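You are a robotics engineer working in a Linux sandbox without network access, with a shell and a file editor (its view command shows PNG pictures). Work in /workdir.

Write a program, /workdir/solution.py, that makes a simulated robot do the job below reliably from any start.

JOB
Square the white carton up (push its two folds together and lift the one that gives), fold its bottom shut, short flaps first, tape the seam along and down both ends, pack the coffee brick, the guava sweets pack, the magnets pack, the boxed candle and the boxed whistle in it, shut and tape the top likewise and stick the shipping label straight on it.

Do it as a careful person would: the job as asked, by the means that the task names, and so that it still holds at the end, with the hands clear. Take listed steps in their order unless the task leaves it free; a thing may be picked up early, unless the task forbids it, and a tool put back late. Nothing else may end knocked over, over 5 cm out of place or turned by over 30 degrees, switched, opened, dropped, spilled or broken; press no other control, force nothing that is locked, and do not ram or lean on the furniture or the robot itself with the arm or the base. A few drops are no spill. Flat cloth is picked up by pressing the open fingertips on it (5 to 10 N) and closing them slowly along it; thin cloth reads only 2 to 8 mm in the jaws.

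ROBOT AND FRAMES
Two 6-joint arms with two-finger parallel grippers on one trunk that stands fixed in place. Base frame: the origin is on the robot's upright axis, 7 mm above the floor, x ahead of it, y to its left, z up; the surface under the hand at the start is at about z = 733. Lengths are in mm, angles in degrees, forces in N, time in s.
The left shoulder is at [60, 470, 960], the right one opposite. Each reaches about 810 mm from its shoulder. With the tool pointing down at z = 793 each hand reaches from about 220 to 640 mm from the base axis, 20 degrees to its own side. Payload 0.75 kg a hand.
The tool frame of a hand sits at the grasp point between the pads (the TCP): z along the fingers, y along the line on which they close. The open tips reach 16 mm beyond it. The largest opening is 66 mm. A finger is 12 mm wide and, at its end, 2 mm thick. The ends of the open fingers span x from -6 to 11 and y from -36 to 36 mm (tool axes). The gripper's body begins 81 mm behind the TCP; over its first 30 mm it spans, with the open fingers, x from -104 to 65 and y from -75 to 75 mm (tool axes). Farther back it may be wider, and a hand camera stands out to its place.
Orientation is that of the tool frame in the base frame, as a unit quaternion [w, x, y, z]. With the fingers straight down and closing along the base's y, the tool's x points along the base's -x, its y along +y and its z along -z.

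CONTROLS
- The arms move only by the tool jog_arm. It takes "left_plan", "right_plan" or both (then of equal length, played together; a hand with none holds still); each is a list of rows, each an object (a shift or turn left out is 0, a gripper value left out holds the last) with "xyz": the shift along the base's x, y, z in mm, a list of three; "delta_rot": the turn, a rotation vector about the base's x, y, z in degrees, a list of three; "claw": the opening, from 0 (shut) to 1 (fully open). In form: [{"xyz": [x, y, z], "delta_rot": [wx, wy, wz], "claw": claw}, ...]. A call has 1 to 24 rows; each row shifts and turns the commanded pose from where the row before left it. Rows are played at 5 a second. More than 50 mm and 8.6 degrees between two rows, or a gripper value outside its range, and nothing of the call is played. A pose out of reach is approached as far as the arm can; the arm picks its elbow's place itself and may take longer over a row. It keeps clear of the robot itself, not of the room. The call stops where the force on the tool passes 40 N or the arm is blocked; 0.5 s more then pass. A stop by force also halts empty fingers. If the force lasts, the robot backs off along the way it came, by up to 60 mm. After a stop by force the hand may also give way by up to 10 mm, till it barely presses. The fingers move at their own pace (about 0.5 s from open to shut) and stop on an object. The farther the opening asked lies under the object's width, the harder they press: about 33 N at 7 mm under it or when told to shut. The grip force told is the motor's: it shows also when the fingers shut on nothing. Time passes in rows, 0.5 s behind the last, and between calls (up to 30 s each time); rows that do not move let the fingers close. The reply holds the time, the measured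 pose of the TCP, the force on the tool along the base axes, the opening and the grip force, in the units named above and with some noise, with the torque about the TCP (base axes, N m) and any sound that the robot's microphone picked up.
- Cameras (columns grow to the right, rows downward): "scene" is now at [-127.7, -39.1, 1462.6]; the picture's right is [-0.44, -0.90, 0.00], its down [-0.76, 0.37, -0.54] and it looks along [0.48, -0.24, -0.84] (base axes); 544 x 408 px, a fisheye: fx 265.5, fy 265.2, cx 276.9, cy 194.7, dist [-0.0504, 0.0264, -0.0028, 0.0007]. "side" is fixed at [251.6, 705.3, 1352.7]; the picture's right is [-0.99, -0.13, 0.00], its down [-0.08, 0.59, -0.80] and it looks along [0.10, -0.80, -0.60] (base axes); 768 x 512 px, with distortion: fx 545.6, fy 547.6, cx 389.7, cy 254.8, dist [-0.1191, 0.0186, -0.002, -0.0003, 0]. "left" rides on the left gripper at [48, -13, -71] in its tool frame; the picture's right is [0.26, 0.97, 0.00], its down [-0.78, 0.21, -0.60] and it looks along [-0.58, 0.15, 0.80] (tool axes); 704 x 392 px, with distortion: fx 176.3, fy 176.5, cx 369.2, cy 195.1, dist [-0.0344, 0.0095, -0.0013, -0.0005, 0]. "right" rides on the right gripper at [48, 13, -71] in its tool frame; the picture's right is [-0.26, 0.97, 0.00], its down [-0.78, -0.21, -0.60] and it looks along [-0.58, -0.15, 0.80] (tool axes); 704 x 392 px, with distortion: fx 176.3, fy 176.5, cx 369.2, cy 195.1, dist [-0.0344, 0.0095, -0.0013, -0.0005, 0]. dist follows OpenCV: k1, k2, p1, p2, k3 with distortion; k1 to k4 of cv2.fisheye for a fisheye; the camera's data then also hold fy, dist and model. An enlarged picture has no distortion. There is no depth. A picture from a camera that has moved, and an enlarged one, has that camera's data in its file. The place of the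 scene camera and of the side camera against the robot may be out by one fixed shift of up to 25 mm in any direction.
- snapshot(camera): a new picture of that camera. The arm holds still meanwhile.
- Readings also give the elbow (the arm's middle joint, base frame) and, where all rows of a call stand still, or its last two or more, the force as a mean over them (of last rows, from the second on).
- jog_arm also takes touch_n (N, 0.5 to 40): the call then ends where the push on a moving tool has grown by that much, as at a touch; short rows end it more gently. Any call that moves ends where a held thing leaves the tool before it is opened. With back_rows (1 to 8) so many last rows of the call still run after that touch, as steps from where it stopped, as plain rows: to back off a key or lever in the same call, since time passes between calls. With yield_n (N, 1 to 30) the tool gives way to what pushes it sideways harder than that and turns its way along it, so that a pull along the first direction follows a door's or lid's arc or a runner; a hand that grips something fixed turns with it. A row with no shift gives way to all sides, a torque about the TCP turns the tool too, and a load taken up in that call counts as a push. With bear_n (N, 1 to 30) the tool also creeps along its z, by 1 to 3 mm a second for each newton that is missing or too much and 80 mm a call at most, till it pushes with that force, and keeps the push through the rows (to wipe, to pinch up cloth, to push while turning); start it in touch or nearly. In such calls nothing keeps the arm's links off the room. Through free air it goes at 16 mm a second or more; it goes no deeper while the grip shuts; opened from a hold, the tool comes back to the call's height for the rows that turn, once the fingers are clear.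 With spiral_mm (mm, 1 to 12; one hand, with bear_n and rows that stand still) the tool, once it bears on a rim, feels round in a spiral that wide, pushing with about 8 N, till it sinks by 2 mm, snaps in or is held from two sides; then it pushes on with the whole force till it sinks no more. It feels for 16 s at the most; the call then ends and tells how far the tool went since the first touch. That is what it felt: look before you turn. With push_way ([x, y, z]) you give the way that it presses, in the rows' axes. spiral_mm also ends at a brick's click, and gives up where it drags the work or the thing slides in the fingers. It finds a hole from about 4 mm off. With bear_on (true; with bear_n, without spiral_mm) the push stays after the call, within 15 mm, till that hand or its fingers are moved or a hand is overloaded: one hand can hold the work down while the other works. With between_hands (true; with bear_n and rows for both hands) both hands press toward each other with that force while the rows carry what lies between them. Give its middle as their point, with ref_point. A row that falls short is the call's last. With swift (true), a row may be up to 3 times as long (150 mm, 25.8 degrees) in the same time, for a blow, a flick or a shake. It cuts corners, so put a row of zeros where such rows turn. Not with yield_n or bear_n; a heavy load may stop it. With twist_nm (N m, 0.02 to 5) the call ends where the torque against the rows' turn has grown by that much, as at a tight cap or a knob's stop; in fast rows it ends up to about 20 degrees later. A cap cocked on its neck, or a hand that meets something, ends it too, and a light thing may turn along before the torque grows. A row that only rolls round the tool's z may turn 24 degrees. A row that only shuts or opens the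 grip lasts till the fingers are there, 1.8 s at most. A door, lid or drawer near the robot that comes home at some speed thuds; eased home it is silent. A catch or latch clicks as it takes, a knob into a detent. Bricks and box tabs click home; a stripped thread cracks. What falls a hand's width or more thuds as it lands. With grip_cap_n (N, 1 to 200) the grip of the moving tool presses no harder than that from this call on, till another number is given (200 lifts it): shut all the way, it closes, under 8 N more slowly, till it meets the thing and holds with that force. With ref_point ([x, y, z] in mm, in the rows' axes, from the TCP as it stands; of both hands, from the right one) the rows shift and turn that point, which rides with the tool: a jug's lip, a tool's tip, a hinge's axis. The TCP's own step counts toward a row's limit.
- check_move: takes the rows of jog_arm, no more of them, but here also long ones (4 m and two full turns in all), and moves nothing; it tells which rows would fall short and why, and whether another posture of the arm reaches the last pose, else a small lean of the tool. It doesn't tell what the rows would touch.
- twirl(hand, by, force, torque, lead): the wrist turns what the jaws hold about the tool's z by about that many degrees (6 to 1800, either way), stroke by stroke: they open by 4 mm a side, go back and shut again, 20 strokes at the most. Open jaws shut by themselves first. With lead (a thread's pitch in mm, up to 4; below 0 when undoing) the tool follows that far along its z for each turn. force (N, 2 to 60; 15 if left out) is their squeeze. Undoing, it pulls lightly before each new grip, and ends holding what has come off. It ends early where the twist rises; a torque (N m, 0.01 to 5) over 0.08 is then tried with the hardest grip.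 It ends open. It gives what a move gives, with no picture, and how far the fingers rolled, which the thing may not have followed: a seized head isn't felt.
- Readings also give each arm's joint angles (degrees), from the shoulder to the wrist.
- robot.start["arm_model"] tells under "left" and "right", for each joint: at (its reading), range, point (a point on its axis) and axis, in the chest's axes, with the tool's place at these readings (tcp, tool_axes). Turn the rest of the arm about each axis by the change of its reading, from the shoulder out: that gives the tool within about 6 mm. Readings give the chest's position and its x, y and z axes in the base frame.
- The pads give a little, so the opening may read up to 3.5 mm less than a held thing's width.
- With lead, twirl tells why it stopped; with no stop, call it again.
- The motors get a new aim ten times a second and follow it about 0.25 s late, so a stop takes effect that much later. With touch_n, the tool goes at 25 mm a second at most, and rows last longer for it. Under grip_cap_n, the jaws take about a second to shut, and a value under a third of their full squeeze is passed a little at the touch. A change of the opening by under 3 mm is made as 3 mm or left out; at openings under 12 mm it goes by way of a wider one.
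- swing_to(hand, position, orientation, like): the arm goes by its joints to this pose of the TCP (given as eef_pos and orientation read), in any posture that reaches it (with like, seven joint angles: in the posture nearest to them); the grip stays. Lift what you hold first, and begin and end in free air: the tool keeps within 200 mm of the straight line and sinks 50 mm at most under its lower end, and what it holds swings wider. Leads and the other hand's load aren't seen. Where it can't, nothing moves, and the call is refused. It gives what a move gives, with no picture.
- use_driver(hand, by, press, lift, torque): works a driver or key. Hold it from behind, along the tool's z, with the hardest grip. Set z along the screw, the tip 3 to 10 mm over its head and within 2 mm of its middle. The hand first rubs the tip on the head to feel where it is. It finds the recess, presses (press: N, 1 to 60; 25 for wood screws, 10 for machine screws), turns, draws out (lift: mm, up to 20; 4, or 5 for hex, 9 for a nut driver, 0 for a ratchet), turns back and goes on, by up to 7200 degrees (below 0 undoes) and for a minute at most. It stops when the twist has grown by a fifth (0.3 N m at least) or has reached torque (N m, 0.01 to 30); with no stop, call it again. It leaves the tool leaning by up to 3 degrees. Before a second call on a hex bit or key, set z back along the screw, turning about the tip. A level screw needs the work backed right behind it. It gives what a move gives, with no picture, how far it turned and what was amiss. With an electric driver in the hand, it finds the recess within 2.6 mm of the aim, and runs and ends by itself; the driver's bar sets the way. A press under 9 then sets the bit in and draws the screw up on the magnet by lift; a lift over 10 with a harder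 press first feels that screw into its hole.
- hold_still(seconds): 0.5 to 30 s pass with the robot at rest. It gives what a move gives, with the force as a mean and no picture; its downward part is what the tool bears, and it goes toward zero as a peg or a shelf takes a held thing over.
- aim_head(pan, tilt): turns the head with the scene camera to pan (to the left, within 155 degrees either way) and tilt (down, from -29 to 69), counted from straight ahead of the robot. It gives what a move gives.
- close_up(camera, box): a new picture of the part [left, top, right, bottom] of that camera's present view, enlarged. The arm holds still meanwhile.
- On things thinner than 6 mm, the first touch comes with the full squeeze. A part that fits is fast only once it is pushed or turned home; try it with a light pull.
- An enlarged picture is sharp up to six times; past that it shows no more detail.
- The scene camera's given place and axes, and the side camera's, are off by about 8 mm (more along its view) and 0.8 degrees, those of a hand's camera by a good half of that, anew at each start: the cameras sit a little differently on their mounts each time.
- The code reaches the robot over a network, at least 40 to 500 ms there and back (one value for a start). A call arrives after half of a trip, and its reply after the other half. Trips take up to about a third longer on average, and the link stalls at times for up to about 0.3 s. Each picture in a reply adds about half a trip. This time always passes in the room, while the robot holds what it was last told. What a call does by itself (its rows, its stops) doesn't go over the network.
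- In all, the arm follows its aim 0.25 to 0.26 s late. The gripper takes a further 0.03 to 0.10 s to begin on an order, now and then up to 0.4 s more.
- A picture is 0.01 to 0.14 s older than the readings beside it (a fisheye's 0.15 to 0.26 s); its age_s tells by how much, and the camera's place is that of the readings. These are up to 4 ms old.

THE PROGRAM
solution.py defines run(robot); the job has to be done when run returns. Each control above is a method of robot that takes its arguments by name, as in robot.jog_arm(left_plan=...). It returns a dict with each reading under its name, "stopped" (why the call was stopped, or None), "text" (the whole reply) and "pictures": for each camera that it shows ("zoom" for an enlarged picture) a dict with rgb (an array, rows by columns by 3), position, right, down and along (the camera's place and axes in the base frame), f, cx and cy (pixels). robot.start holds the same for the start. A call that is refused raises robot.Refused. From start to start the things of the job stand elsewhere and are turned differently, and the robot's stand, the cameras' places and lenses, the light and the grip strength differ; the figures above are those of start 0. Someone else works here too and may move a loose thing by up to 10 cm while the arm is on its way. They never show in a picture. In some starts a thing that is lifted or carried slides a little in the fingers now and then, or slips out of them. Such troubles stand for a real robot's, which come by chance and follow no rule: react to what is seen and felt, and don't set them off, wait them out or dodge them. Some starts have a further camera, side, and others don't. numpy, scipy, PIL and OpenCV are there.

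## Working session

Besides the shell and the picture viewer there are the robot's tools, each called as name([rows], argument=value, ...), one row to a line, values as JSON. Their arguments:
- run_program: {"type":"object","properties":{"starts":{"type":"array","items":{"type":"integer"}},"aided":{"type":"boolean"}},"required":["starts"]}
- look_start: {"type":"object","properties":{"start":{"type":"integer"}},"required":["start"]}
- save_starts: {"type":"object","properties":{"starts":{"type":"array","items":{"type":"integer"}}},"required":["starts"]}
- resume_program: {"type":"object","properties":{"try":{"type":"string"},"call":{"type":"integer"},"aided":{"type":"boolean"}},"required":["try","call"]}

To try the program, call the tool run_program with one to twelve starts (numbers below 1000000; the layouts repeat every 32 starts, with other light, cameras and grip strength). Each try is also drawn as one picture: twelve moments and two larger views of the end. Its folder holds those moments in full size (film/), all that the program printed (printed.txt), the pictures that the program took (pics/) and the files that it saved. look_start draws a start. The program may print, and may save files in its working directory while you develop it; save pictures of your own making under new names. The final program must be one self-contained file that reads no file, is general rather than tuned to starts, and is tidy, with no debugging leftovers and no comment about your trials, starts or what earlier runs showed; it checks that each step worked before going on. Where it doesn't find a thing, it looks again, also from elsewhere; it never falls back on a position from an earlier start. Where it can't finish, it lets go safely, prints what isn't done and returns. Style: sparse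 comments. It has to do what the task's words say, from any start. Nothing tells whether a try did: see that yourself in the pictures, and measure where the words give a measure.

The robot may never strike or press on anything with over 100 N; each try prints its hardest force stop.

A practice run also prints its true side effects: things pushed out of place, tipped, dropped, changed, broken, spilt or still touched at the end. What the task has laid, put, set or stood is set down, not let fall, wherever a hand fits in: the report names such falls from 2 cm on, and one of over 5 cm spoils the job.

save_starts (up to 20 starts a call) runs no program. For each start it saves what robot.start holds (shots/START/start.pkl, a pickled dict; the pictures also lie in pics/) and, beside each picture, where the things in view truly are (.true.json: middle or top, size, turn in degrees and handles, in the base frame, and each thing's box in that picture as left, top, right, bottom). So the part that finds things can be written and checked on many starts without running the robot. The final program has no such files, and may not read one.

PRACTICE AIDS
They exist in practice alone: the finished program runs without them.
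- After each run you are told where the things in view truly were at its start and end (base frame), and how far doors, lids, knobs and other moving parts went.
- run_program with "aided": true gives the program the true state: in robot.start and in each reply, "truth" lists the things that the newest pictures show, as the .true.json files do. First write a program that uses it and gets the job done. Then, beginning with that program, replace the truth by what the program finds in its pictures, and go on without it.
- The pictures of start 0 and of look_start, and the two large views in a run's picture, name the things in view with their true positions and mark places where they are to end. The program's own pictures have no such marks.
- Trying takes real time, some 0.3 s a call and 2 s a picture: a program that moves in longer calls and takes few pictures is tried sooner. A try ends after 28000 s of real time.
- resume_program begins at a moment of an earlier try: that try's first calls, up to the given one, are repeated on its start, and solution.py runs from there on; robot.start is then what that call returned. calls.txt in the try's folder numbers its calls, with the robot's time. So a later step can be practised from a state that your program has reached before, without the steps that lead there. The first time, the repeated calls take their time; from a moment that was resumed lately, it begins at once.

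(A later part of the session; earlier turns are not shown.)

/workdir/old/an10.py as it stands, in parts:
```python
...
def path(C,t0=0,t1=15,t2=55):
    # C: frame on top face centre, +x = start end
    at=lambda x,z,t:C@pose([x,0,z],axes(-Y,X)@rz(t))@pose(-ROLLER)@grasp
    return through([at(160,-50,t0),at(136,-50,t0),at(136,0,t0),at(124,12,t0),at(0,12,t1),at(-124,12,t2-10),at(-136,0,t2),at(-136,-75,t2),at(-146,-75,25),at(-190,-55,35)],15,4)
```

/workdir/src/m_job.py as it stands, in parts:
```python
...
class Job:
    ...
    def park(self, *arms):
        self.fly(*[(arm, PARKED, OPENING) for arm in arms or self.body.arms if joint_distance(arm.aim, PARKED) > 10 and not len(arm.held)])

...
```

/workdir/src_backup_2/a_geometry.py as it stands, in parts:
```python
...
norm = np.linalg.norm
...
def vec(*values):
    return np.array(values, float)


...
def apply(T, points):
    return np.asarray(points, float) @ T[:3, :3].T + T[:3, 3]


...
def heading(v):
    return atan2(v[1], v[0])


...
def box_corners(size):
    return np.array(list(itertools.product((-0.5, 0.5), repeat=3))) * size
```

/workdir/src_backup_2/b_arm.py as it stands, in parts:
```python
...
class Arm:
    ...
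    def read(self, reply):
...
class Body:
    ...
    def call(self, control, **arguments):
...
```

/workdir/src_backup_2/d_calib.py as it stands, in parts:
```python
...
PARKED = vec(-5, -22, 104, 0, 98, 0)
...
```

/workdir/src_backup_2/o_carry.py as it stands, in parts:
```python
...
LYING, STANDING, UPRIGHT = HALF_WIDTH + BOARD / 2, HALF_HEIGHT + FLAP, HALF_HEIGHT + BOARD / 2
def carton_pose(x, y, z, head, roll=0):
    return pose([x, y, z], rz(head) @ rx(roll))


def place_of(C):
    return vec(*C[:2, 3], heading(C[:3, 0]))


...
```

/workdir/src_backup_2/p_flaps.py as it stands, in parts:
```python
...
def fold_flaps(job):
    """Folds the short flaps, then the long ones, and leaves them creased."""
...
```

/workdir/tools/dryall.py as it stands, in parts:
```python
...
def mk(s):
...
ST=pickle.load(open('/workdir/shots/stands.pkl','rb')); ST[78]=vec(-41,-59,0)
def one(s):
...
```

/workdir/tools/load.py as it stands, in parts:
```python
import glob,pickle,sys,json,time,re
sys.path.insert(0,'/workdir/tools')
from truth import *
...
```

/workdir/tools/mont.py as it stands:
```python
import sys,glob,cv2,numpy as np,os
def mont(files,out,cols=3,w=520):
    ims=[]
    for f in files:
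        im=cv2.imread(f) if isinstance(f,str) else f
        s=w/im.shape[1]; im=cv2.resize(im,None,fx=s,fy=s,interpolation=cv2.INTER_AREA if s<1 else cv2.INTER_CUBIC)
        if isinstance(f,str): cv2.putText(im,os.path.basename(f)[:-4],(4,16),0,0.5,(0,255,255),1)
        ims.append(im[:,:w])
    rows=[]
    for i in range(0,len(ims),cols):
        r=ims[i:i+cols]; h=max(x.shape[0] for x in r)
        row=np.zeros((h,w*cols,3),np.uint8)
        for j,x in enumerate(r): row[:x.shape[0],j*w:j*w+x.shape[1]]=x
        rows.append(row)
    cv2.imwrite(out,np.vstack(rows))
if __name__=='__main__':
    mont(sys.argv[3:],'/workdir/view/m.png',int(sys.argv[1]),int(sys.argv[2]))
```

```bash
cd /workdir && cat src/r_tape.py | sed -n 255,345p
```

```text
    press_seam(job, [inv(lid) @ at(*place) for place in course])
    lid = job.lid
    roll((-wall - 35, 40, -20), (-wall - 25, -55, -20), step=15)
    for force in (7, 9, 12):
        grip = sight()
        roll((-wall - 2, -55, -20))
        if "rip" in roll(*[(-wall + 8, -55, -20)] * 4, (-wall + 8, -22, -20), push=(force, 0)):
            break
        roll((-wall - 25, -22, -20), (-wall - 25, -55, -20), step=8)
    else:
        raise Failed("the tape does not stick to the carton")
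    on_the_way = roll((-wall + 8, -8, -20), push=(force, 0))
    on_the_way += roll((-wall - 4, 0, -20), (-wall - 2, 28, -10), (-106, 26, 5), step=6)
    grip = sight()
    roll((-106, 12, 5), step=3)
    for force in 7, 10, 13:
        roll(*[(-106, 12, 5)] * 3, push=(0, -force))
        if right.force[2] > 3:
            break
    on_the_way += roll((-35, 12, 5), push=(0, -force), step=5)
    body.line(left, shifted(left.target, lid[:3, :3] @ vec(40, 0, 50)))
    sweep = right.track(through([right.target] + [at(*place) for place in course[3:]], 40, 14))
    choice, q = easiest(left, lambda *c: [corner(*c, 30), corner(*c)], [(100, 115, 130, 145), (20, 35), (-40, 0)],
                        job.room("carton"), 0, [arm_spheres(right, q, 20) for q in sweep],
                        carton_boxes(job.carton, job.upper, job.lower))
    job.fly((left, q, 0))
    body.line(left, corner(*choice), step=6, learn=False)
    body.play(stroke(left, [corner(*choice)] * 2, push=pushing(-12 * Z)))
    on_the_way += roll((100, 12, 10), (120, 12, 20), push=(0, -force), step=7)
    lid = lid @ pose(-5 * Y)  # on this wall the gun twists toward the robot
    roll((120, 22, 20), *course[4:], step=6)
    heard, x = "", wall
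    while heard.count("rip") < 2 and "snap" not in heard and x > wall - 20:  # no harder than it takes, or the gun twists off the seam
        rips = heard.count("rip")
        heard += roll((x, -12, 50), (x, -18 - 24 * rips, 50), push=(-4, 0), step=3)
        x -= 3 if heard.count("rip") == rips else 2
    for lean, force in (50, 3), (38, 4), (28, 5), (28, 9), (18, 9):
        if "snap" not in heard:
            heard += roll((x, -42, lean), push=(-force, 0))
    roll((wall + 25, -42, 30), (wall + 25, 70, 10), step=10)
    body.line(left, corner(*choice, 40))
    if "snap" in on_the_way:
        raise Failed("the tape tore")


def return_gun(job):
    body, right = job.body, job.body.right
    if body.left.load:
        take_gun_deep(job)
    if not right.load:
        return
    grip = job.gun_home @ DEEP_GRIP
    q, high, low, clear, down, over = way_to_handle(job, shifted(grip, (job.table + TIP + 4 - grip[2, 3]) * Z), 200, (0, -12, -24))
    hold_gun(right, DEEP_GRIP, handle_grip(-65, -28, 25) if right.width < DEEP_WIDTH else SAGGED_GRIP)
    job.fly((right, q, None))
    body.line(right, low, shifted(clear, 20 * Z), step=9)
    hold_gun(right)
    job.gun, right.bends = shifted(job.gun_home, (down - grip)[1, 3] * Y), Arm.bends
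    with suppress(Failed):  # it may meet the table early
        body.line(right, clear, down, step=4, learn=False)
    body.play(Stroke(right, [right.aim] * 16, np.repeat([13, 16, 19, 22, 25, 28, 36, 44], 2)), learn=False)
    body.line(right, over, high)
    job.see_gun(anywhere=True)


def face_ends(job):
    def facing(arm, roll, aside):
        return [job.lid @ pose(HALF_LENGTH * arm.side * X, rz(aside)) @ pose([108 * arm.side, 0, 80], pointing(90 + 90 * arm.side, 50, roll))]

    choices = (0, 90, 180, -90), (0, 25, -25)
    job.fly(*[(a, easiest(a, partial(facing, a), choices, job.room(), OPENING)[1], OPENING) for a in job.body.arms])


def seam_is_taped(job):
    """Even where it glares, tape is browner than the board beside it."""
    job.see_carton()
    pictures = [job.look(camera, "tape", apply(job.lid, box_corners([290, 130, 120]))) for camera in CAMERAS]
    stretches = [((x, 0, 1), (x + 14, 0, 1)) for x in np.linspace(-114, 100, 12)]
    stretches += [((x, 0, z), (x, 0, z - 18)) for x in (-HALF_LENGTH - 4, HALF_LENGTH + 4) for z in (-12, -32)]

    def contrast(picture, stretch):
        points = apply(job.lid, np.linspace(*stretch, 6)[:, None] + np.outer([-10, 10, -44, 44], rz(-job.skew) @ Y))
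        red, _, blue = np.float32(picture.sample(points)).T
        brown = np.median((red - blue) / (red + blue + 20), 1)
        return (brown[:2].mean() - brown[2:].mean()) * (picture.hidden(points + 8 * Z).mean() < 0.3)

    trace_tape(job, pictures, [[contrast(picture, stretch) for stretch in stretches] for picture in pictures])
    covered = [max(contrast(picture, stretch) for picture in pictures) > 0.15 for stretch in stretches]
    if all(covered[:-4]):
        job.upper = np.full(4, 90.0)
    return all(covered)
```

```bash
cd /workdir && cat > tools/audit.py <<'EOF'
import sys,glob,json,cv2,numpy as np
sys.path.insert(0,'/workdir/tools'); from mont import mont
run=sys.argv[1]; last=[]
for d in sorted(glob.glob(f'/workdir/runs/{run}_start*')):
    f=sorted(glob.glob(d+'/pics/*_zoom.png'),key=lambda s:int(s.split('/')[-1].split('_')[0]))[-1]
    im=cv2.imread(sorted(glob.glob(d+'/film/*.png'))[-1]); h,w=im.shape[:2]
    im=cv2.resize(im[int(h*.2):int(h*.68),int(w*.25):int(w*.9)],None,fx=2,fy=2,interpolation=cv2.INTER_CUBIC); cv2.putText(im,d[-3:],(6,30),0,1,(0,255,255),2); last.append(im)
mont(last,'/workdir/view/ends.png',4,400)
EOF
python3 tools/audit.py 134; python3 tools/mont.py 3 400 runs/134_start233/pics/48[058]_*.png; cp view/m.png view/m233.png; grep -n "" runs/134_start228/calls.txt | sed -n '395,440p' | grep -v jog | cut -c1-60 | tr '\n' ';'
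```

```text
398:398 754.5 s close_up;399:399 754.7 s snapshot;401:401 759.4 s close_up;407:407 771.0 s close_up;409:409 775.3 s close_up;412:412 783.1 s close_up;414:414 788.6 s swing_to;417:417 794.6 s close_up;424:424 811.6 s close_up;425:425 814.2 s hold_still;430:430 821.4 s close_up;432:432 826.1 s swing_to;435:435 835.3 s close_up;436:436 836.4 s close_up;437:437 836.6 s close_up;439:439 842.1 s swing_to;
```

View /workdir/view/ends.png

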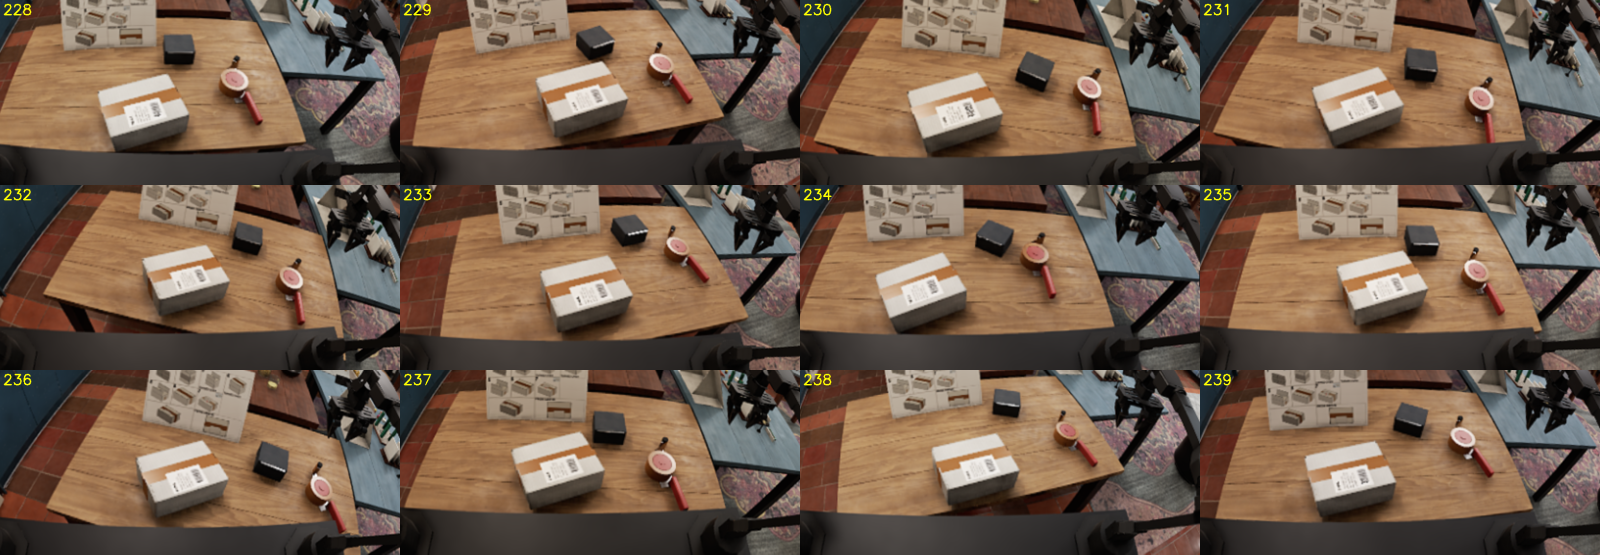

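View /workdir/view/m233.png

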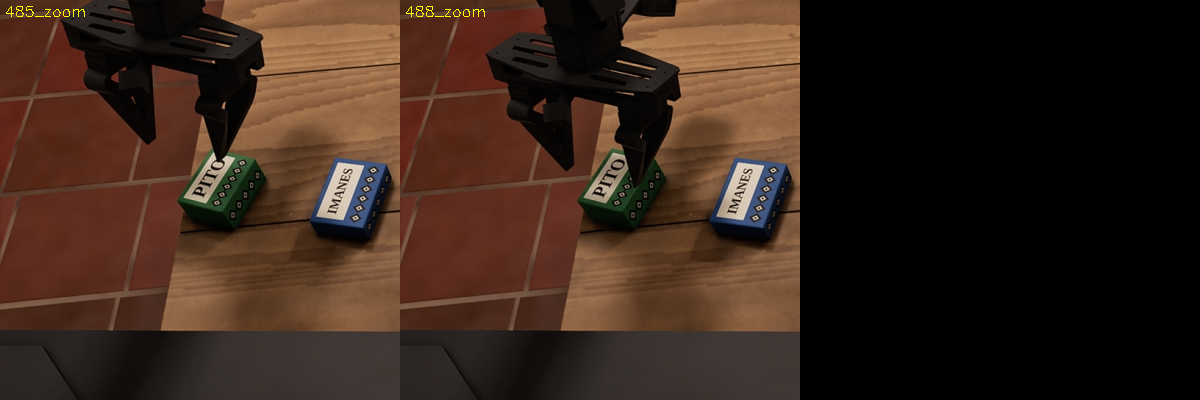

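```bash
cd /workdir && ls runs/134_start233/pics/*.png | sed 's#.*/##' | awk -F_ '$1>440 && $1<560' | tr '\n' ' '; echo; ls runs/134_start228/pics/*.png | sed 's#.*/##' | awk -F_ '$1>300 && $1<470' | tr '\n' ' '
```

```text
442_zoom.png 443_left.png 448_zoom.png 451_zoom.png 452_left.png 457_zoom.png 458_zoom.png 461_zoom.png 462_left.png 465_zoom.png 466_left.png 471_zoom.png 476_zoom.png 477_left.png 482_zoom.png 483_zoom.png 485_zoom.png 486_left.png 488_zoom.png 489_left.png 493_zoom.png 501_zoom.png 502_left.png 507_zoom.png 508_zoom.png 511_zoom.png 512_left.png 518_zoom.png 519_left.png 523_zoom.png 529_zoom.png 530_left.png 535_zoom.png 536_left.png 538_zoom.png 544_zoom.png 546_zoom.png 549_zoom.png 555_zoom.png 
301_zoom.png 303_zoom.png 310_zoom.png 315_zoom.png 316_left.png 318_zoom.png 319_left.png 324_zoom.png 326_zoom.png 327_left.png 332_zoom.png 333_zoom.png 335_zoom.png 336_left.png 341_zoom.png 343_zoom.png 344_zoom.png 345_zoom.png 346_zoom.png 347_zoom.png 348_zoom.png 349_zoom.png 350_zoom.png 351_zoom.png 352_zoom.png 353_zoom.png 355_zoom.png 356_left.png 359_zoom.png 360_left.png 364_zoom.png 367_zoom.png 368_left.png 374_zoom.png 375_zoom.png 377_zoom.png 378_left.png 384_zoom.png 385_left.png 389_zoom.png 394_zoom.png 395_left.png 400_zoom.png 401_zoom.png 404_zoom.png 405_left.png 407_zoom.png 408_left.png 412_zoom.png 417_zoom.png 418_left.png 423_zoom.png 424_zoom.png 426_zoom.png 427_left.png 433_zoom.png 434_left.png 438_zoom.png 440_zoom.png 441_left.png 447_zoom.png 448_left.png 450_zoom.png 456_zoom.png 458_zoom.png 461_zoom.png 467_zoom.png 
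```

```bash
cd /workdir && A=runs/134_start233/pics; B=runs/134_start228/pics; python3 tools/mont.py 3 480 $A/530_left.png $A/536_left.png $A/538_zoom.png $B/418_left.png $B/448_left.png $B/450_zoom.png
```

```text
(no output)
```

View /workdir/view/m.png

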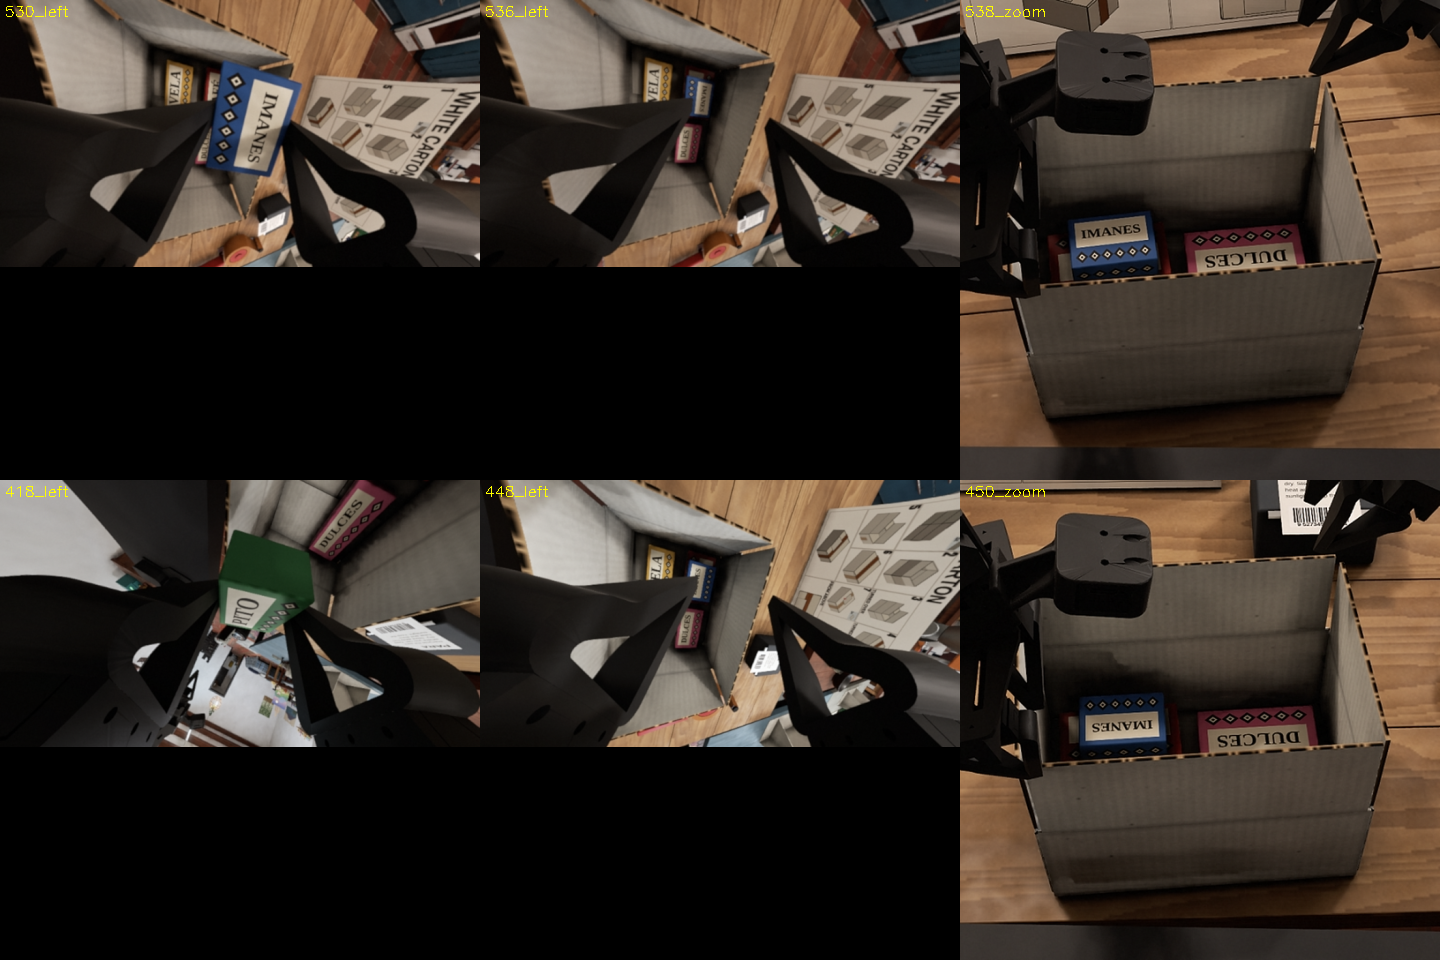

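```bash
cd /workdir && cat runs/134_start233/pics/538_zoom.json | head -c 600; echo; cat > tools/ends.py <<'EOF'
import sys,glob,json,cv2,numpy as np
sys.path.insert(0,'/workdir/tools'); from mont import mont
run=sys.argv[1]; out=[]
for d in sorted(glob.glob(f'/workdir/runs/{run}_start*')):
    fs=sorted(glob.glob(d+'/pics/*_zoom.png'),key=lambda s:int(s.split('/')[-1].split('_')[0]))
    n=[int(f.split('/')[-1].split('_')[0]) for f in fs]; J=[json.load(open(f[:-3]+'json')) for f in fs]
    hand=[j['position'][2]<1250 for j in J]
    pairs=[i for i in range(len(fs)-1) if hand[i] and hand[i+1] and n[i+1]==n[i]+1 and n[i]>120 and J[i]['along'][1]<-.3 and J[i+1]['along'][1]>.3 and J[i]['position'][2]<1050]
    print(d[-3:],[n[i] for i in pairs])
    for i in (pairs[:1]+pairs[-1:]):
        for f in fs[i:i+2]:
            im=cv2.resize(cv2.imread(f),(300,260)); cv2.putText(im,d[-3:]+' '+f.split('/')[-1][:3],(4,22),0,.7,(0,255,255),2); out.append(im)
mont(out,'/workdir/view/tape.png',8,220)
EOF
python3 tools/ends.py 134
```

```text
{"position": [-114.6, 0.2, 1466.5], "right": [0.0021, -1.0, 0.0], "down": [-0.8192, -0.0017, -0.5736], "along": [0.5736, 0.0012, -0.8192], "f": 1107.9, "cx": 264.6, "cy": 284.0, "age_s": 0.194}
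228 [286, 626]
229 [268, 620]
230 [387, 689]
231 [323, 674]
232 [455, 795]
233 [381, 687]
234 [357, 683]
235 [393, 703]
236 [787]
237 [345, 675]
238 [335, 658]
239 [353, 670]
```

View /workdir/view/tape.png

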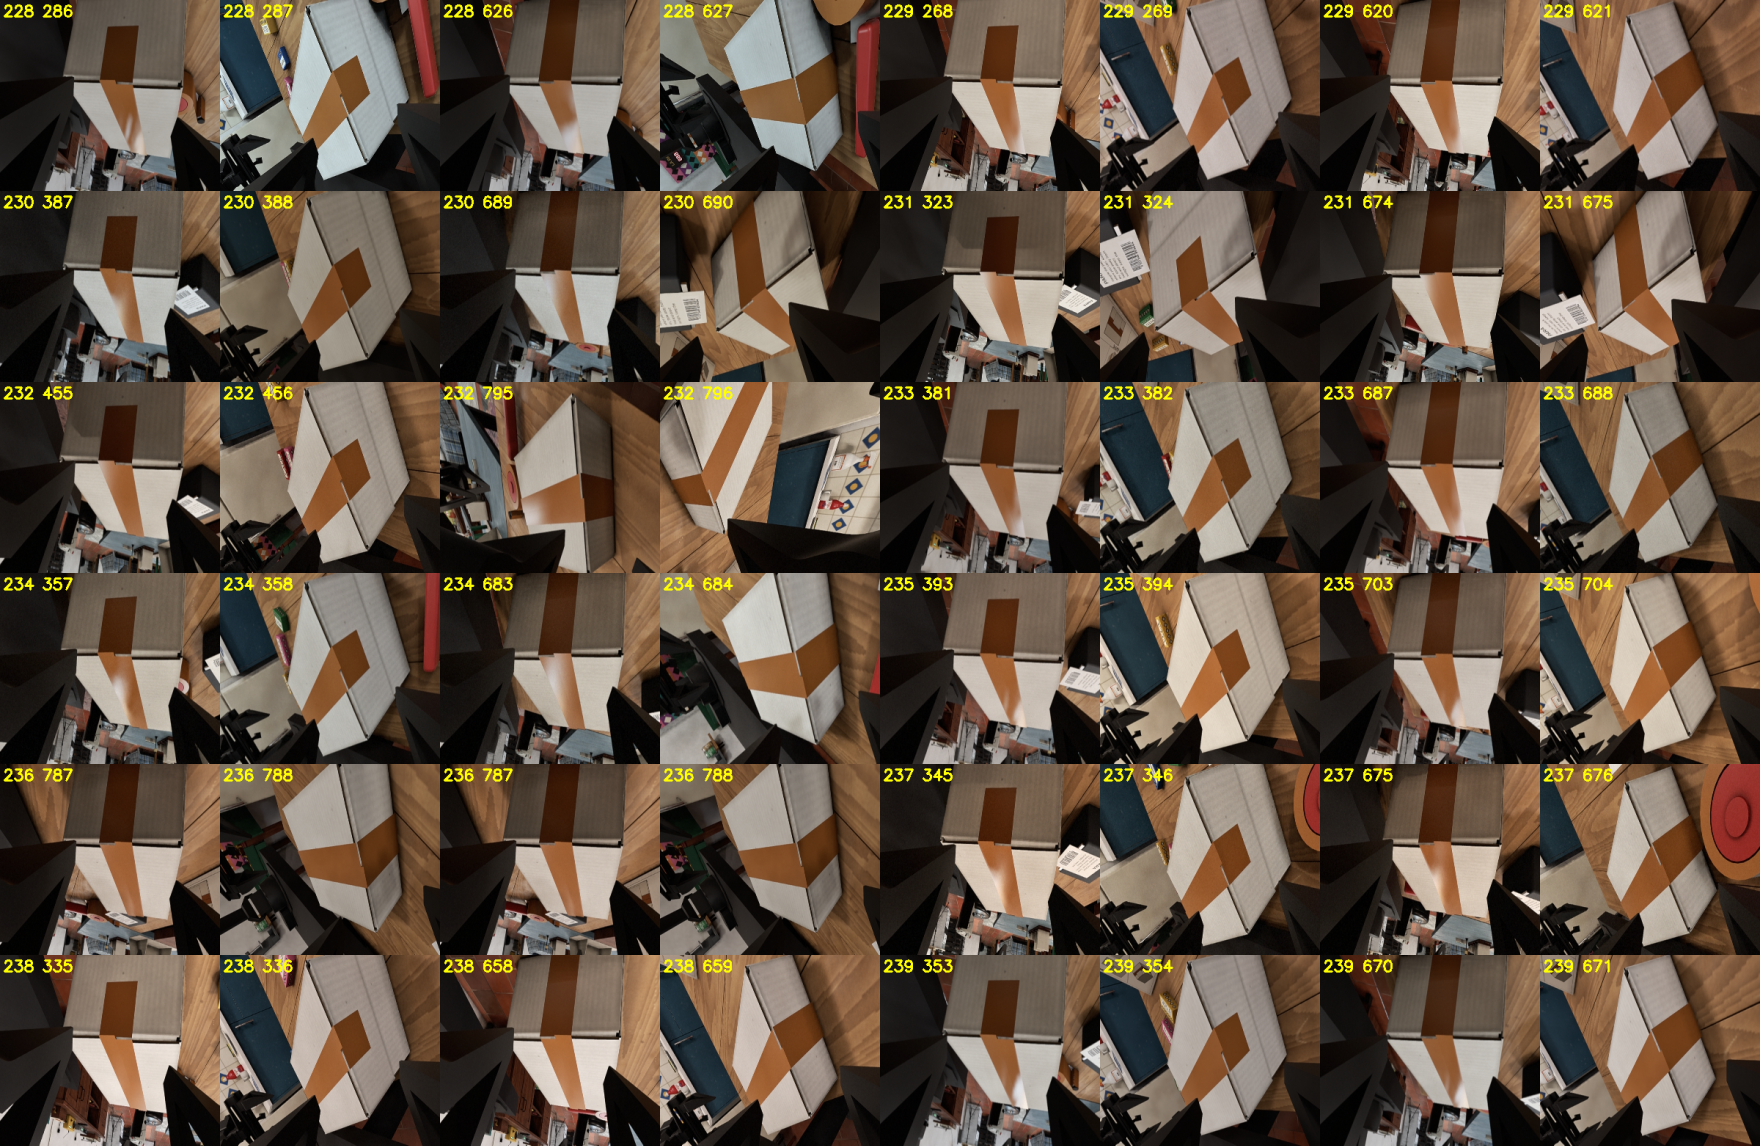

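```bash
cd /workdir
cat tools/fake.py | head -70; time python3 tools/dryall.py 128 -v 2>&1 | cut -c1-220 | tail -30
```

```text
class Fake:
    last={"text":""};n=0;t=0;fresh=set();Refused=KeyError
    def __getattr__(s,k): return lambda **kw:{'stopped':None}
class Any(np.float64):
    def __lt__(s,o): return o>3
    def __gt__(s,o): return True
    __mul__=__rmul__=lambda s,o:3.
    def __sub__(s,o): return s
def _call(self,control,**kw):
    SPY.n+=1
    for a in self.arms:
        a.read_q=a.aim-a.error; a.read_pose=a.forward(a.read_q); a.width=a.opening or Any(10)
    return {'stopped':None,'text':'heard rip'}
Body.call=_call
_swing=Body.swing
def _sw(s,a,q):
    if len(a.held): raise Failed('swing while holding')
    _swing(s,a,q)
Body.swing=_sw
def _seek(s,name,span,refine,expected,*a,**k): SPY.n+=1; return list(seated(s.table,s.carton,s.skew,s.upper,s.lower)) if name=='carton' else [expected]
Job.seek=_seek
for _m in list(vars(TJob)):
    if _m.startswith('see_'): delattr(TJob,_m)
for _m in list(globals()):
    if _m.startswith('trace_') or _m in('shot','keep','checkpoint'): globals()[_m]=lambda *a,**k:None
Job.shows_colour=lambda *a:True
seam_is_taped=lambda job:True
128: 79c room+2 FAIL square: Failed('the left arm does not reach') open_carton:12>square_up:70
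{'squaring': (428, -160, 74), 'work': (395, -170, 103.71428571428571), 'packing': (395, 51.0, 97)}
2 t0 plan aside coffee br right (180, 0, 0, 0, 0) (372 -169) (340 -745)
19 t0 plan aside guava swe right (0, 0, 0, 0, 0) (456 -124) (610 -610)
33 t0 plan left []
33 t0 plan slide [('right', 14, ((428, -160, np.float64(69.22468204897322)), 0, 270, 10))]
43 t0 plan slide [('right', 15, ((428, -160, np.float64(69.22468204897322)), 0, 270, 10))]
50 t0 plan slide [('right', 15, ((428, -160, np.float64(69.22468204897322)), 0, 270, 10))]
57 t0 plan slide [('right', 15, ((428, -160, np.float64(69.22468204897322)), 0, 270, 10))]; 
real	0m5.892s
user	0m5.231s
sys	0m0.289s
```

```bash
cd /workdir && cat src/c_camera.py | sed -n 55,82p; grep -n "TABLE_PARTS" -A3 src/d_calib.py | head -30; sed -n 95,158p src/d_calib.py
```

```text
        hidden = ((along > np.sqrt(np.abs(distance**2 - radii**2))) & (along + radii / 2 < length) & (distance > radii + 12)).any(1)
        for T, size in self.boxes:
            hidden |= block(size, "", piece=9999).hit(T, self.eye, rays)[0] < 0.995
        return hidden.reshape(points.shape[:-1])

    def sample(self, points, image=None):
        uv = np.clip(self.project(points), -1e4, 1e4).astype(np.float32)
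        return cv2.remap(self.rgb if image is None else image, uv[..., 0], uv[..., 1], cv2.INTER_CUBIC)


class Plan:
    """A grid on a level plane, for views from straight above."""

    def __init__(self, z, low=(100, -750), high=(860, 620), cell=1.5):
        self.z, self.low, self.cell = z, vec(*low), cell
        rows, columns = np.indices(np.int32((vec(*high) - low) / cell))
        self.points = self.point(rows, columns)

    def point(self, row, column):
        return np.stack([self.low[0] + row * self.cell, self.low[1] + column * self.cell, 0.0 * row + self.z], -1)


def blur(image, sigma):
    return cv2.GaussianBlur(image, (0, 0), sigma)


def hsv(rgb):
    return np.moveaxis(cv2.cvtColor(rgb, cv2.COLOR_RGB2HSV).astype(float), -1, 0)
6:TABLE_PARTS = [box_corners([560, 410, 0]) + [480, y, 0] for y in (330, -70, -470)]
7-TIP_CORNERS = np.array([[x, y, TIP] for y in (-33.0, 33.0) for x in (8.2, -1.5)])
8-
9-
--
136:    scenes = [body.close_up("scene", part + plan.z * Z) for part in TABLE_PARTS]
137-    details, woods = zip(*[grain(p, plan) for p in scenes])
138-    reference = sum(details) / np.maximum(sum(woods), 1)
139-    pictures, sightings = {a: [] for a in body.arms}, []
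        own = {arm: x[7 + 12 * k:19 + 12 * k] for k, arm in enumerate(body.arms)}
        mount = {arm: nudged(body.on_tool[arm.name], own[arm][6:]) for arm in body.arms}
        out = []
        for arm, picture, pixels, in_scene in sightings:
            points = scene.on_level(in_scene, plan.z + x[6], nudged(scene.read_pose, x[:6]))
            camera = arm.forward(picture.read_q + own[arm][:6]) @ mount[arm]
            out.append(0.5 * (picture.project(points, camera) - pixels).ravel())
        for arm, corners in tips.items():
            if corners is not None:
                out.append(2 * (body.views[arm.name].project(TIP_CORNERS, mount[arm]) - corners).ravel())
        return out

    x = np.zeros(31)
    for loss in ("soft_l1", "cauchy"):
        x = least_squares(lambda x: np.concatenate(misses(x) + [x / spread]), x, loss=loss, f_scale=2, x_scale=spread).x
    body.head_error = x[:6]
    for k, arm in enumerate(body.arms):
        arm.aim = arm.aim - arm.error + x[7 + 12 * k:13 + 12 * k]
        arm.error, arm.mount = x[7 + 12 * k:13 + 12 * k], x[13 + 12 * k:19 + 12 * k]
    return plan.z + x[6], [2 * m.std() for m in misses(x)]


def joint_line(q0, q1, step=5.0):
    weights = vec(1.3, 1.3, 1.2, 0.8, 0.8, 0.7)
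    n = int(norm((q1 - q0) * weights) / step) + 1
    return [q0 + (q1 - q0) * (i + 1) / n for i in range(n)]


def white_balance(pictures):
    colours = np.concatenate([p.rgb.reshape(-1, 1, 3) for p in pictures])
    h, s, v = hsv(colours)
    return WOOD / np.median(colours[(h >= 10) & (h <= 20) & (s > 70) & (s < 170) & (v > 60)], 0)


def calibrate(body):
    """Finds the errors of the arms and the cameras, and returns the table's height."""
    body.play(*[Stroke(a, joint_line(a.aim, PARKED), OPENING) for a in body.arms])
    body.call("aim_head", pan=0, tilt=55)
    body.call("hold_still", seconds=0.6)
    body.snapshot("scene")
    plan = Plan(741.0)
    scenes = [body.close_up("scene", part + plan.z * Z) for part in TABLE_PARTS]
    details, woods = zip(*[grain(p, plan) for p in scenes])
    reference = sum(details) / np.maximum(sum(woods), 1)
    pictures, sightings = {a: [] for a in body.arms}, []
    for q in SURVEY:
        body.play(*[Stroke(a, joint_line(a.aim, vec(*q)) + [vec(*q)] * 2) for a in body.arms])
        for arm in body.arms:
            picture = body.snapshot(arm.name)
            pictures[arm].append(picture)
            found = register(picture, plan, reference)
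            if found:
                sightings.append((arm, picture, *found))
    body.play(*[Stroke(a, joint_line(a.aim, PARKED)) for a in body.arms])
    if min(sum(s[0] is a for s in sightings) for a in body.arms) < 3:
        raise Failed("the hands' cameras could not be matched to the table")
    tips = {a: find_tips(pictures[a], inv(body.on_tool[a.name])) for a in body.arms}
    table, misses = solve_calibration(body, scenes[1], plan, sightings, tips)
    log("calib", table, [len(s[2]) for s in sightings], np.array(misses), body.head_error, body.left.error, body.right.error)
    keep("calib", body, scenes, plan.z, sightings, tips)
    if np.median(misses) > 4:
        raise Failed("the hands' pictures do not fit the arms' readings")
    body.balance = {"scene": white_balance(scenes), **{a.name: white_balance(pictures[a]) for a in body.arms}}
    return table
```

```bash
cd /workdir && cat > /tmp/x1.py <<'EOF'
import sys; sys.argv=['x','-v']
src=open('/workdir/tools/dryall.py').read().split("import re,multiprocessing")[0]; exec(src); import re
job=mk(128); print('carton',place_of(job.carton).round(),'table corners',apply(job.top[0],box_corners([*job.top[1],0]))[::2,:2].round().tolist())
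print({n:T[:2,3].round().tolist() for n,(T,z) in job.things.items()},'gun',job.gun[:2,3].round(),heading(job.gun[:3,0]),'label',job.label[:2,3].round(),heading(job.label[:3,0]))
_cp=choose_places
for sq in [(378,-160,74),(393,-160,74),(408,-160,74),(396,-160,78),(399,-160,82),(404,-160,86),(408,-120,74)]:
    def choose_places(job): _cp(job); job.places['squaring']=sq
    r=one(128); print(sq,r.split('\n')[0])
EOF
python3 /tmp/x1.py 2>&1 | cut -c1-300
```

```text
carton [ 422. -487.   69.] table corners [[225.0, -1082.0], [330.0, 167.0], [973.0, -1145.0], [1077.0, 105.0]]
{'coffee brick': [372.0, -169.0], 'guava sweets pack': [456.0, -124.0], 'boxed candle': [641.0, -162.0], 'boxed whistle': [673.0, -452.0], 'magnets pack': [717.0, -284.0]} gun [ 470. -876.] -19.523144027191936 label [ 745. -629.] -18.775317951026782
(378, -160, 74) 128: 130c room+2 FAIL fold1: Failed('the left arm does not reach') shut_flaps:28>fold_flaps:111>line:61
(393, -160, 74) 128: 131c room+2 FAIL fold1: Failed('the left arm does not reach') shut_flaps:28>fold_flaps:111>line:61
(408, -160, 74) 128: 133c room+2 FAIL fold1: Failed('the left arm does not reach') shut_flaps:28>fold_flaps:111>line:61
(396, -160, 78) 128: 131c room+2 FAIL fold1: Failed('the left arm does not reach') shut_flaps:28>fold_flaps:111>line:61
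(399, -160, 82) 128: 131c room+2 FAIL fold1: Failed('the left arm does not reach') shut_flaps:28>fold_flaps:111>line:61
(404, -160, 86) 128: 131c room+2 FAIL fold1: Failed('the left arm does not reach') shut_flaps:28>fold_flaps:111>line:61
(408, -120, 74) 128: 131c room+2 FAIL fold1: Failed('the left arm does not reach') shut_flaps:28>fold_flaps:111>line:61
```

```bash
cd /workdir && sed -n 1,115p src/p_flaps.py; cat > /tmp/x1.py <<'EOF'
import sys; sys.argv=['x','-v']
src=open('/workdir/tools/dryall.py').read().split("import re,multiprocessing")[0]; exec(src); import re,multiprocessing
_cp=choose_places
def f(w):
    global choose_places
    def choose_places(job): _cp(job); job.places['squaring']=(408,-160,74); job.places['work']=(*w,108+(w[1]+140)/7)
    return w,one(128).split('\n')[0]
with multiprocessing.Pool(2) as P:
    for r in P.imap(f,[(395,-150),(395,-130),(385,-170),(385,-150),(385,-130),(375,-150)]): print(r)
EOF
python3 /tmp/x1.py 2>&1 | cut -c1-300
```

```text
# ---------------------------------------------------------------- folding the upper flaps

CREASED = 39


def on_flap(k, fold, place, end=1):
    """A point in the carton's frame, given as (off the flap's outer face, along its hinge, from its hinge)."""
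    return apply(hinge(k, end) @ pose(R=ry(-fold)), vec(*place) + BOARD / 2 * X)


def short_flap_push(side, lean, fold, off=0):
    point = on_flap(1 - side, fold, (off, -22 * side, np.interp(fold, [90, 110], [68, 76])))
    return fingertip(point, ry(side * lean) @ rx(-20) @ rz(-90) @ DOWN, 33 * side)


def left_flap_pull(fold, off=0):
    return fingertip(on_flap(0, fold, (off, -38, np.interp(fold, [40, 90], [70, 60]))), ry(-30) @ rx(-8) @ rz(-90) @ DOWN, 33)


def long_flap_pinch(side, pitch, fold, back=0, beyond=0):
    """The left hand takes the near long flap by its left edge, the right hand the far one by its right edge."""
    crease = pose([0, side * HALF_WIDTH, HALF_HEIGHT], rx(side * fold))
    return backed(crease @ fingertip([side * 88, 0, 60 + beyond], pointing(90 + 90 * side, pitch)), back)


def near_flap_push(fold, off=0):
    return fingertip(on_flap(1, fold, (off, -60, 53)), pointing(180, 58), -33)


def crease_short_flaps(job):
    """Both at once, so that the carton stays where it is."""
    body = job.body

    def way(arm, more):
        lean, folds = 32 + 4 * arm.side + more, np.linspace(job.upper[1 - arm.side], 90, 16)
        before = short_flap_push(arm.side, lean, folds[0], 15)
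        pushes = [short_flap_push(arm.side, lean, fold) for fold in folds]
        return [job.carton @ T for T in from_above(before, 45) + pushes + [shifted(pushes[-1], 100 * Z)]]

    ways = {a: easiest(a, partial(way, a), [(-7, 0, 8)], job.room("carton"), OPENING, enough=9) for a in body.arms}
    job.fly(*[(a, q, OPENING) for a, (_, q) in ways.items()])
    job.see_carton()
    body.play(*[stroke(a, through([a.target, *way(a, *choice)], 14)) for a, (choice, _) in ways.items()])
    job.upper[::2] = 47
    job.see_carton()


def fold_flaps(job):
    """Folds the short flaps, then the long ones, and leaves them creased."""
    body, (left, right) = job.body, job.body.arms
    near, right_flap_push = partial(long_flap_pinch, 1, 10), partial(short_flap_push, -1, 10)

    def far_way(pitch):
        return [job.carton @ long_flap_pinch(-1, pitch, *at) for at in ((first[3], 8, 42), first[3:], (35,), (70,), (70, 70))]

    def sweep(arm, way, start, end, push=None):
        folds = np.linspace(start, end, int(abs(end - start) / 5.5) + 2)
        body.play(stroke(arm, [frames[arm] @ way(a) for a in folds], push=push), learn=False)

    def line(arm, *poses, step=12):
        body.line(arm, *[frames[arm] @ T for T in poses], step=step)

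    def fly(*goals):
        job.fly(*[(arm, [job.carton @ T for T in poses], width) for arm, poses, width in goals])
        job.see_carton()
        frames.update({arm: job.carton for arm, _, _ in goals})

    def pinch(arm, T):
        line(arm, T)
        body.grip(arm, 0, grip_cap_n=200)
        if not 1 < arm.width < 9:
            raise Failed(f"the {arm.name} hand missed its flap")

    if job.upper[0] < 32:
        crease_short_flaps(job)
    first, frames = np.maximum(job.upper - [15, 0, 15, 0], 0), {}
    to_near = left, [near(first[1], 70), near(first[1]), near(35), near(70)], 50
    to_short = right, [shifted(right_flap_push(first[2], 15), 45 * Z), right_flap_push(90), left_flap_pull(first[0], 14), left_flap_pull(95)], OPENING
    fly(to_near, *[to_short] * int(first[1] < 25))
    pinch(left, near(first[1]))
    if first[1] < 25:
        line(right, right_flap_push(first[2], 15))
        sweep(right, right_flap_push, first[2], 122)
        line(right, shifted(right_flap_push(122), 140 * Z), *from_above(left_flap_pull(first[0], 14), 30), step=25)
        sweep(right, left_flap_pull, first[0], 102)
        job.upper[::2] = 95
        job.see_carton(by=fit_flaps)
        if job.upper[::2].min() < 55:
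            raise Failed("a short flap stands open")
        sweep(left, near, first[1], 36)
        line(right, shifted(left_flap_pull(95), vec(-20, -5, 60)), shifted(left_flap_pull(95), vec(-70, -10, 135)), step=25)
    sweep(left, near, max(first[1], 36), 70)
    job.upper[:3] = 89, 68, 89
    (pitch,), q = easiest(right, far_way, [(10, 18, 25)], job.room("carton"), 50, enough=9)
    job.fly((right, q, 50))
    far, frames[right] = partial(long_flap_pinch, -1, pitch), job.see_carton()
    pinch(right, far(first[3]))
    sweep(right, far, first[3], 70)
    with suppress(Failed):  # so short a move may count as blocked
        sweep(left, near, 70, 45)
    body.grip(left, 20)
    line(left, near(45, 70))
    job.upper[1::2] = 35, 69
    fly((left, [near_flap_push(30, 25), near_flap_push(30), near_flap_push(60), near_flap_push(90)], OPENING))
    line(left, near_flap_push(30, 5))
    sweep(left, near_flap_push, 30, 68)
    body.grip(right, 14)
    line(right, far(70, 70))
    sweep(left, near_flap_push, 68, 90, pushing(-12 * Z))
    trace_flaps(job, "shut")
    line(left, shifted(near_flap_push(90), 100 * Z), step=15)
    job.upper[1::2] = 48
    job.see_carton(left, right, by=fit_flaps)
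    if job.upper.min() < CREASED:
        raise Failed("the long flaps spring open too far")
((395, -150), "128: 133c room+2 FAIL fold1: Failed('the left arm does not reach') shut_flaps:28>fold_flaps:111>line:61")
((395, -130), '128: 484c room+2')
((385, -170), "128: 133c room+2 FAIL fold1: Failed('the left arm does not reach') shut_flaps:28>fold_flaps:111>line:61")
((385, -150), '128: 487c room+2')
((385, -130), '128: 484c room+2')
((375, -150), '128: 487c room+2')
```

```bash
cd /workdir && cat > /tmp/x2.py <<'EOF'
import sys; sys.argv=['x']
src=open('/workdir/tools/dryall.py').read().split("import re,multiprocessing")[0]; exec(src); import re,multiprocessing
def f(w):
    r=''
    for s in (4,36,68+32):
        job=mk(s); job.things={}; job.gun=job.label=None; job.leaflet=[]
        for z,low in ((STANDING,0),(UPRIGHT,90)):
            job.carton=carton_pose(*w,job.table+z,108+(w[1]+140)/7); job.skew=0; job.upper=vec(42,0,0,0); job.lower=np.full(4,float(low))
            try: job.park(); fold_flaps(job); r+='.'
            except Failed as e: r+='X'
            for a in job.body.arms: a.aim=PARKED
            job.body.call('x')
    return w,r
def g(s):
    job=mk(s); d=lambda p:round(norm(vec(*p[:2])-[60,470])); return s,d(job.places['work']),d(job.places['squaring']),job.places['work'][:2],job.places['squaring']
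with multiprocessing.Pool(2) as P:
    W=[(x,y) for x in range(315,396,10) for y in range(-170,-104,10) if norm([x-60,y-470])>684]
    for w,r in sorted(P.map(f,W),key=lambda a:norm([a[0][0]-60,a[0][1]-470])): print(w,round(norm([w[0]-60,w[1]-470])),r,end='; ')
    print(); print(len(ST),[r for r in P.map(g,sorted(set(range(32))|set(ST))) if r[1]>694 or r[2]>705])
EOF
time python3 /tmp/x2.py 2>&1 | cut -c1-2500
```

```text
(375, -140) 687 ......; (355, -150) 687 ......; (395, -130) 687 ......; (335, -160) 687 ......; (315, -170) 689 ......; (365, -150) 691 ......; (385, -140) 691 ......; (345, -160) 691 ......; (325, -170) 693 ......; (375, -150) 695 ......; (355, -160) 696 ......; (395, -140) 696 ......; (335, -170) 697 ......; (365, -160) 700 ......; (385, -150) 700 ......; (345, -170) 701 ......; (375, -160) 704 X.X.X.; (355, -170) 705 X.X.X.; (395, -150) 705 X.X.X.; (385, -160) 709 X.X.X.; (365, -170) 709 X.X.X.; (375, -170) 713 X.X.X.; (395, -160) 714 X.X.X.; (385, -170) 718 X.X.X.; (395, -170) 722 X.X.X.; 
81 [(1, 701, 618, (345, -170), (378, -60, 74)), (5, 696, 590, (355, -160), (416, 0, 78)), (8, 682, 706, (365, -140), (378, -160, 74)), (9, 682, 723, (365, -140), (414, -160, 82)), (14, 682, 718, (365, -140), (404, -160, 86)), (16, 682, 708, (365, -140), (384, -160, 82)), (31, 682, 723, (365, -140), (414, -160, 82)), (104, 682, 713, (365, -140), (393, -160, 74)), (105, 682, 725, (365, -140), (419, -160, 86)), (110, 682, 718, (365, -140), (404, -160, 86)), (112, 682, 708, (365, -140), (384, -160, 82)), (118, 682, 708, (365, -140), (419, -140, 86)), (123, 682, 708, (365, -140), (384, -160, 82)), (127, 682, 724, (365, -140), (416, -160, 78)), (128, 722, 730, (395, -170), (428, -160, 74)), (136, 682, 706, (365, -140), (378, -160, 74)), (142, 682, 718, (365, -140), (404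, -160, 86)), (144, 682, 708, (365, -140), (384, -160, 82)), (159, 682, 718, (365, -140), (404, -160, 86)), (161, 705, 620, (355, -170), (381, -60, 78)), (168, 682, 706, (365, -140), (378, -160, 74)), (169, 682, 725, (365, -140), (419, -160, 86)), (174, 682, 718, (365, -140), (404, -160, 86))]
real	0m44.973s
user	1m22.877s
sys	0m1.860s
```

```bash
cd /workdir && cat src/g_sight.py | sed -n 1,172p | grep -n "def candidates" -A32; grep -n "def find_table" -A26 src/*.py | cut -d- -f3- ; head -c 1500 runs/133_start224/printed.txt; cat tools/sub.py
```

```text
src/g_sight.py:88:def find_table(picture, height):
    """Pose and size of the table's top."""
    plan = Plan(height, (0, -1000), (1100, 800), 8.0)
    T, = candidates([picture], plan, {"table": rectangle(TABLE)}, range(-30, 31), share=0.5)
    shown, seen = colour_at([picture], plan.points, "table")
    local, limits = apply(inv(T), plan.points)[..., :2], np.array([-TABLE / 2, TABLE / 2])

    def score(limits):
        return ((shown - seen / 2) * ramp(np.minimum(local - limits[0], limits[1] - local).min(2), plan.cell)).sum()

    for edge in np.eye(4).reshape(4, 2, 2):
        limits = max((limits + edge * d for d in sorted(range(-96, 97, 4), key=abs)), key=score)
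    return T @ pose([*limits.mean(0), 0]), limits[1] - limits[0]


def find_leaflet(picture, top):
    """The box of the instructions that lean at the back of the table, if they are seen."""
    lean, size = pose(133 * Z, ry(27)), vec(4, 420, 297)
    refine = partial(fit_pose, [picture], solids=[block(size, "grey", piece=24)], pivot=inv(lean))
    T = best_fit(refine(top @ pose([x, y, 0]) @ lean, spread=on_table(35, 3)) for x in (110, 170, 230) for y in range(-350, 351, 70))[0]
    T, found, seen = refine(T, spread=on_table(10, 3))
    log("leaflet", found, seen, ii(apply(inv(top), T[:3, 3])))
    return [(T, size + 12)] if found > max(20, 0.75 * seen) else []


def lying(C):
    return abs(C[2, 2]) < 0.5
Failed('the tape gun is not to be seen')
def sub(f,a,b,n=1):
    f='/workdir/'+f; s=open(f).read(); assert a in s,(f,a); open(f,'w').write(s.replace(a,b) if n==0 else s.replace(a,b,n))
def cut(f,a,b,new):
    f='/workdir/'+f; s=open(f).read(); i=s.index(a); j=s.index(b,i) if b else len(s); open(f,'w').write(s[:i]+new+s[j:])
```

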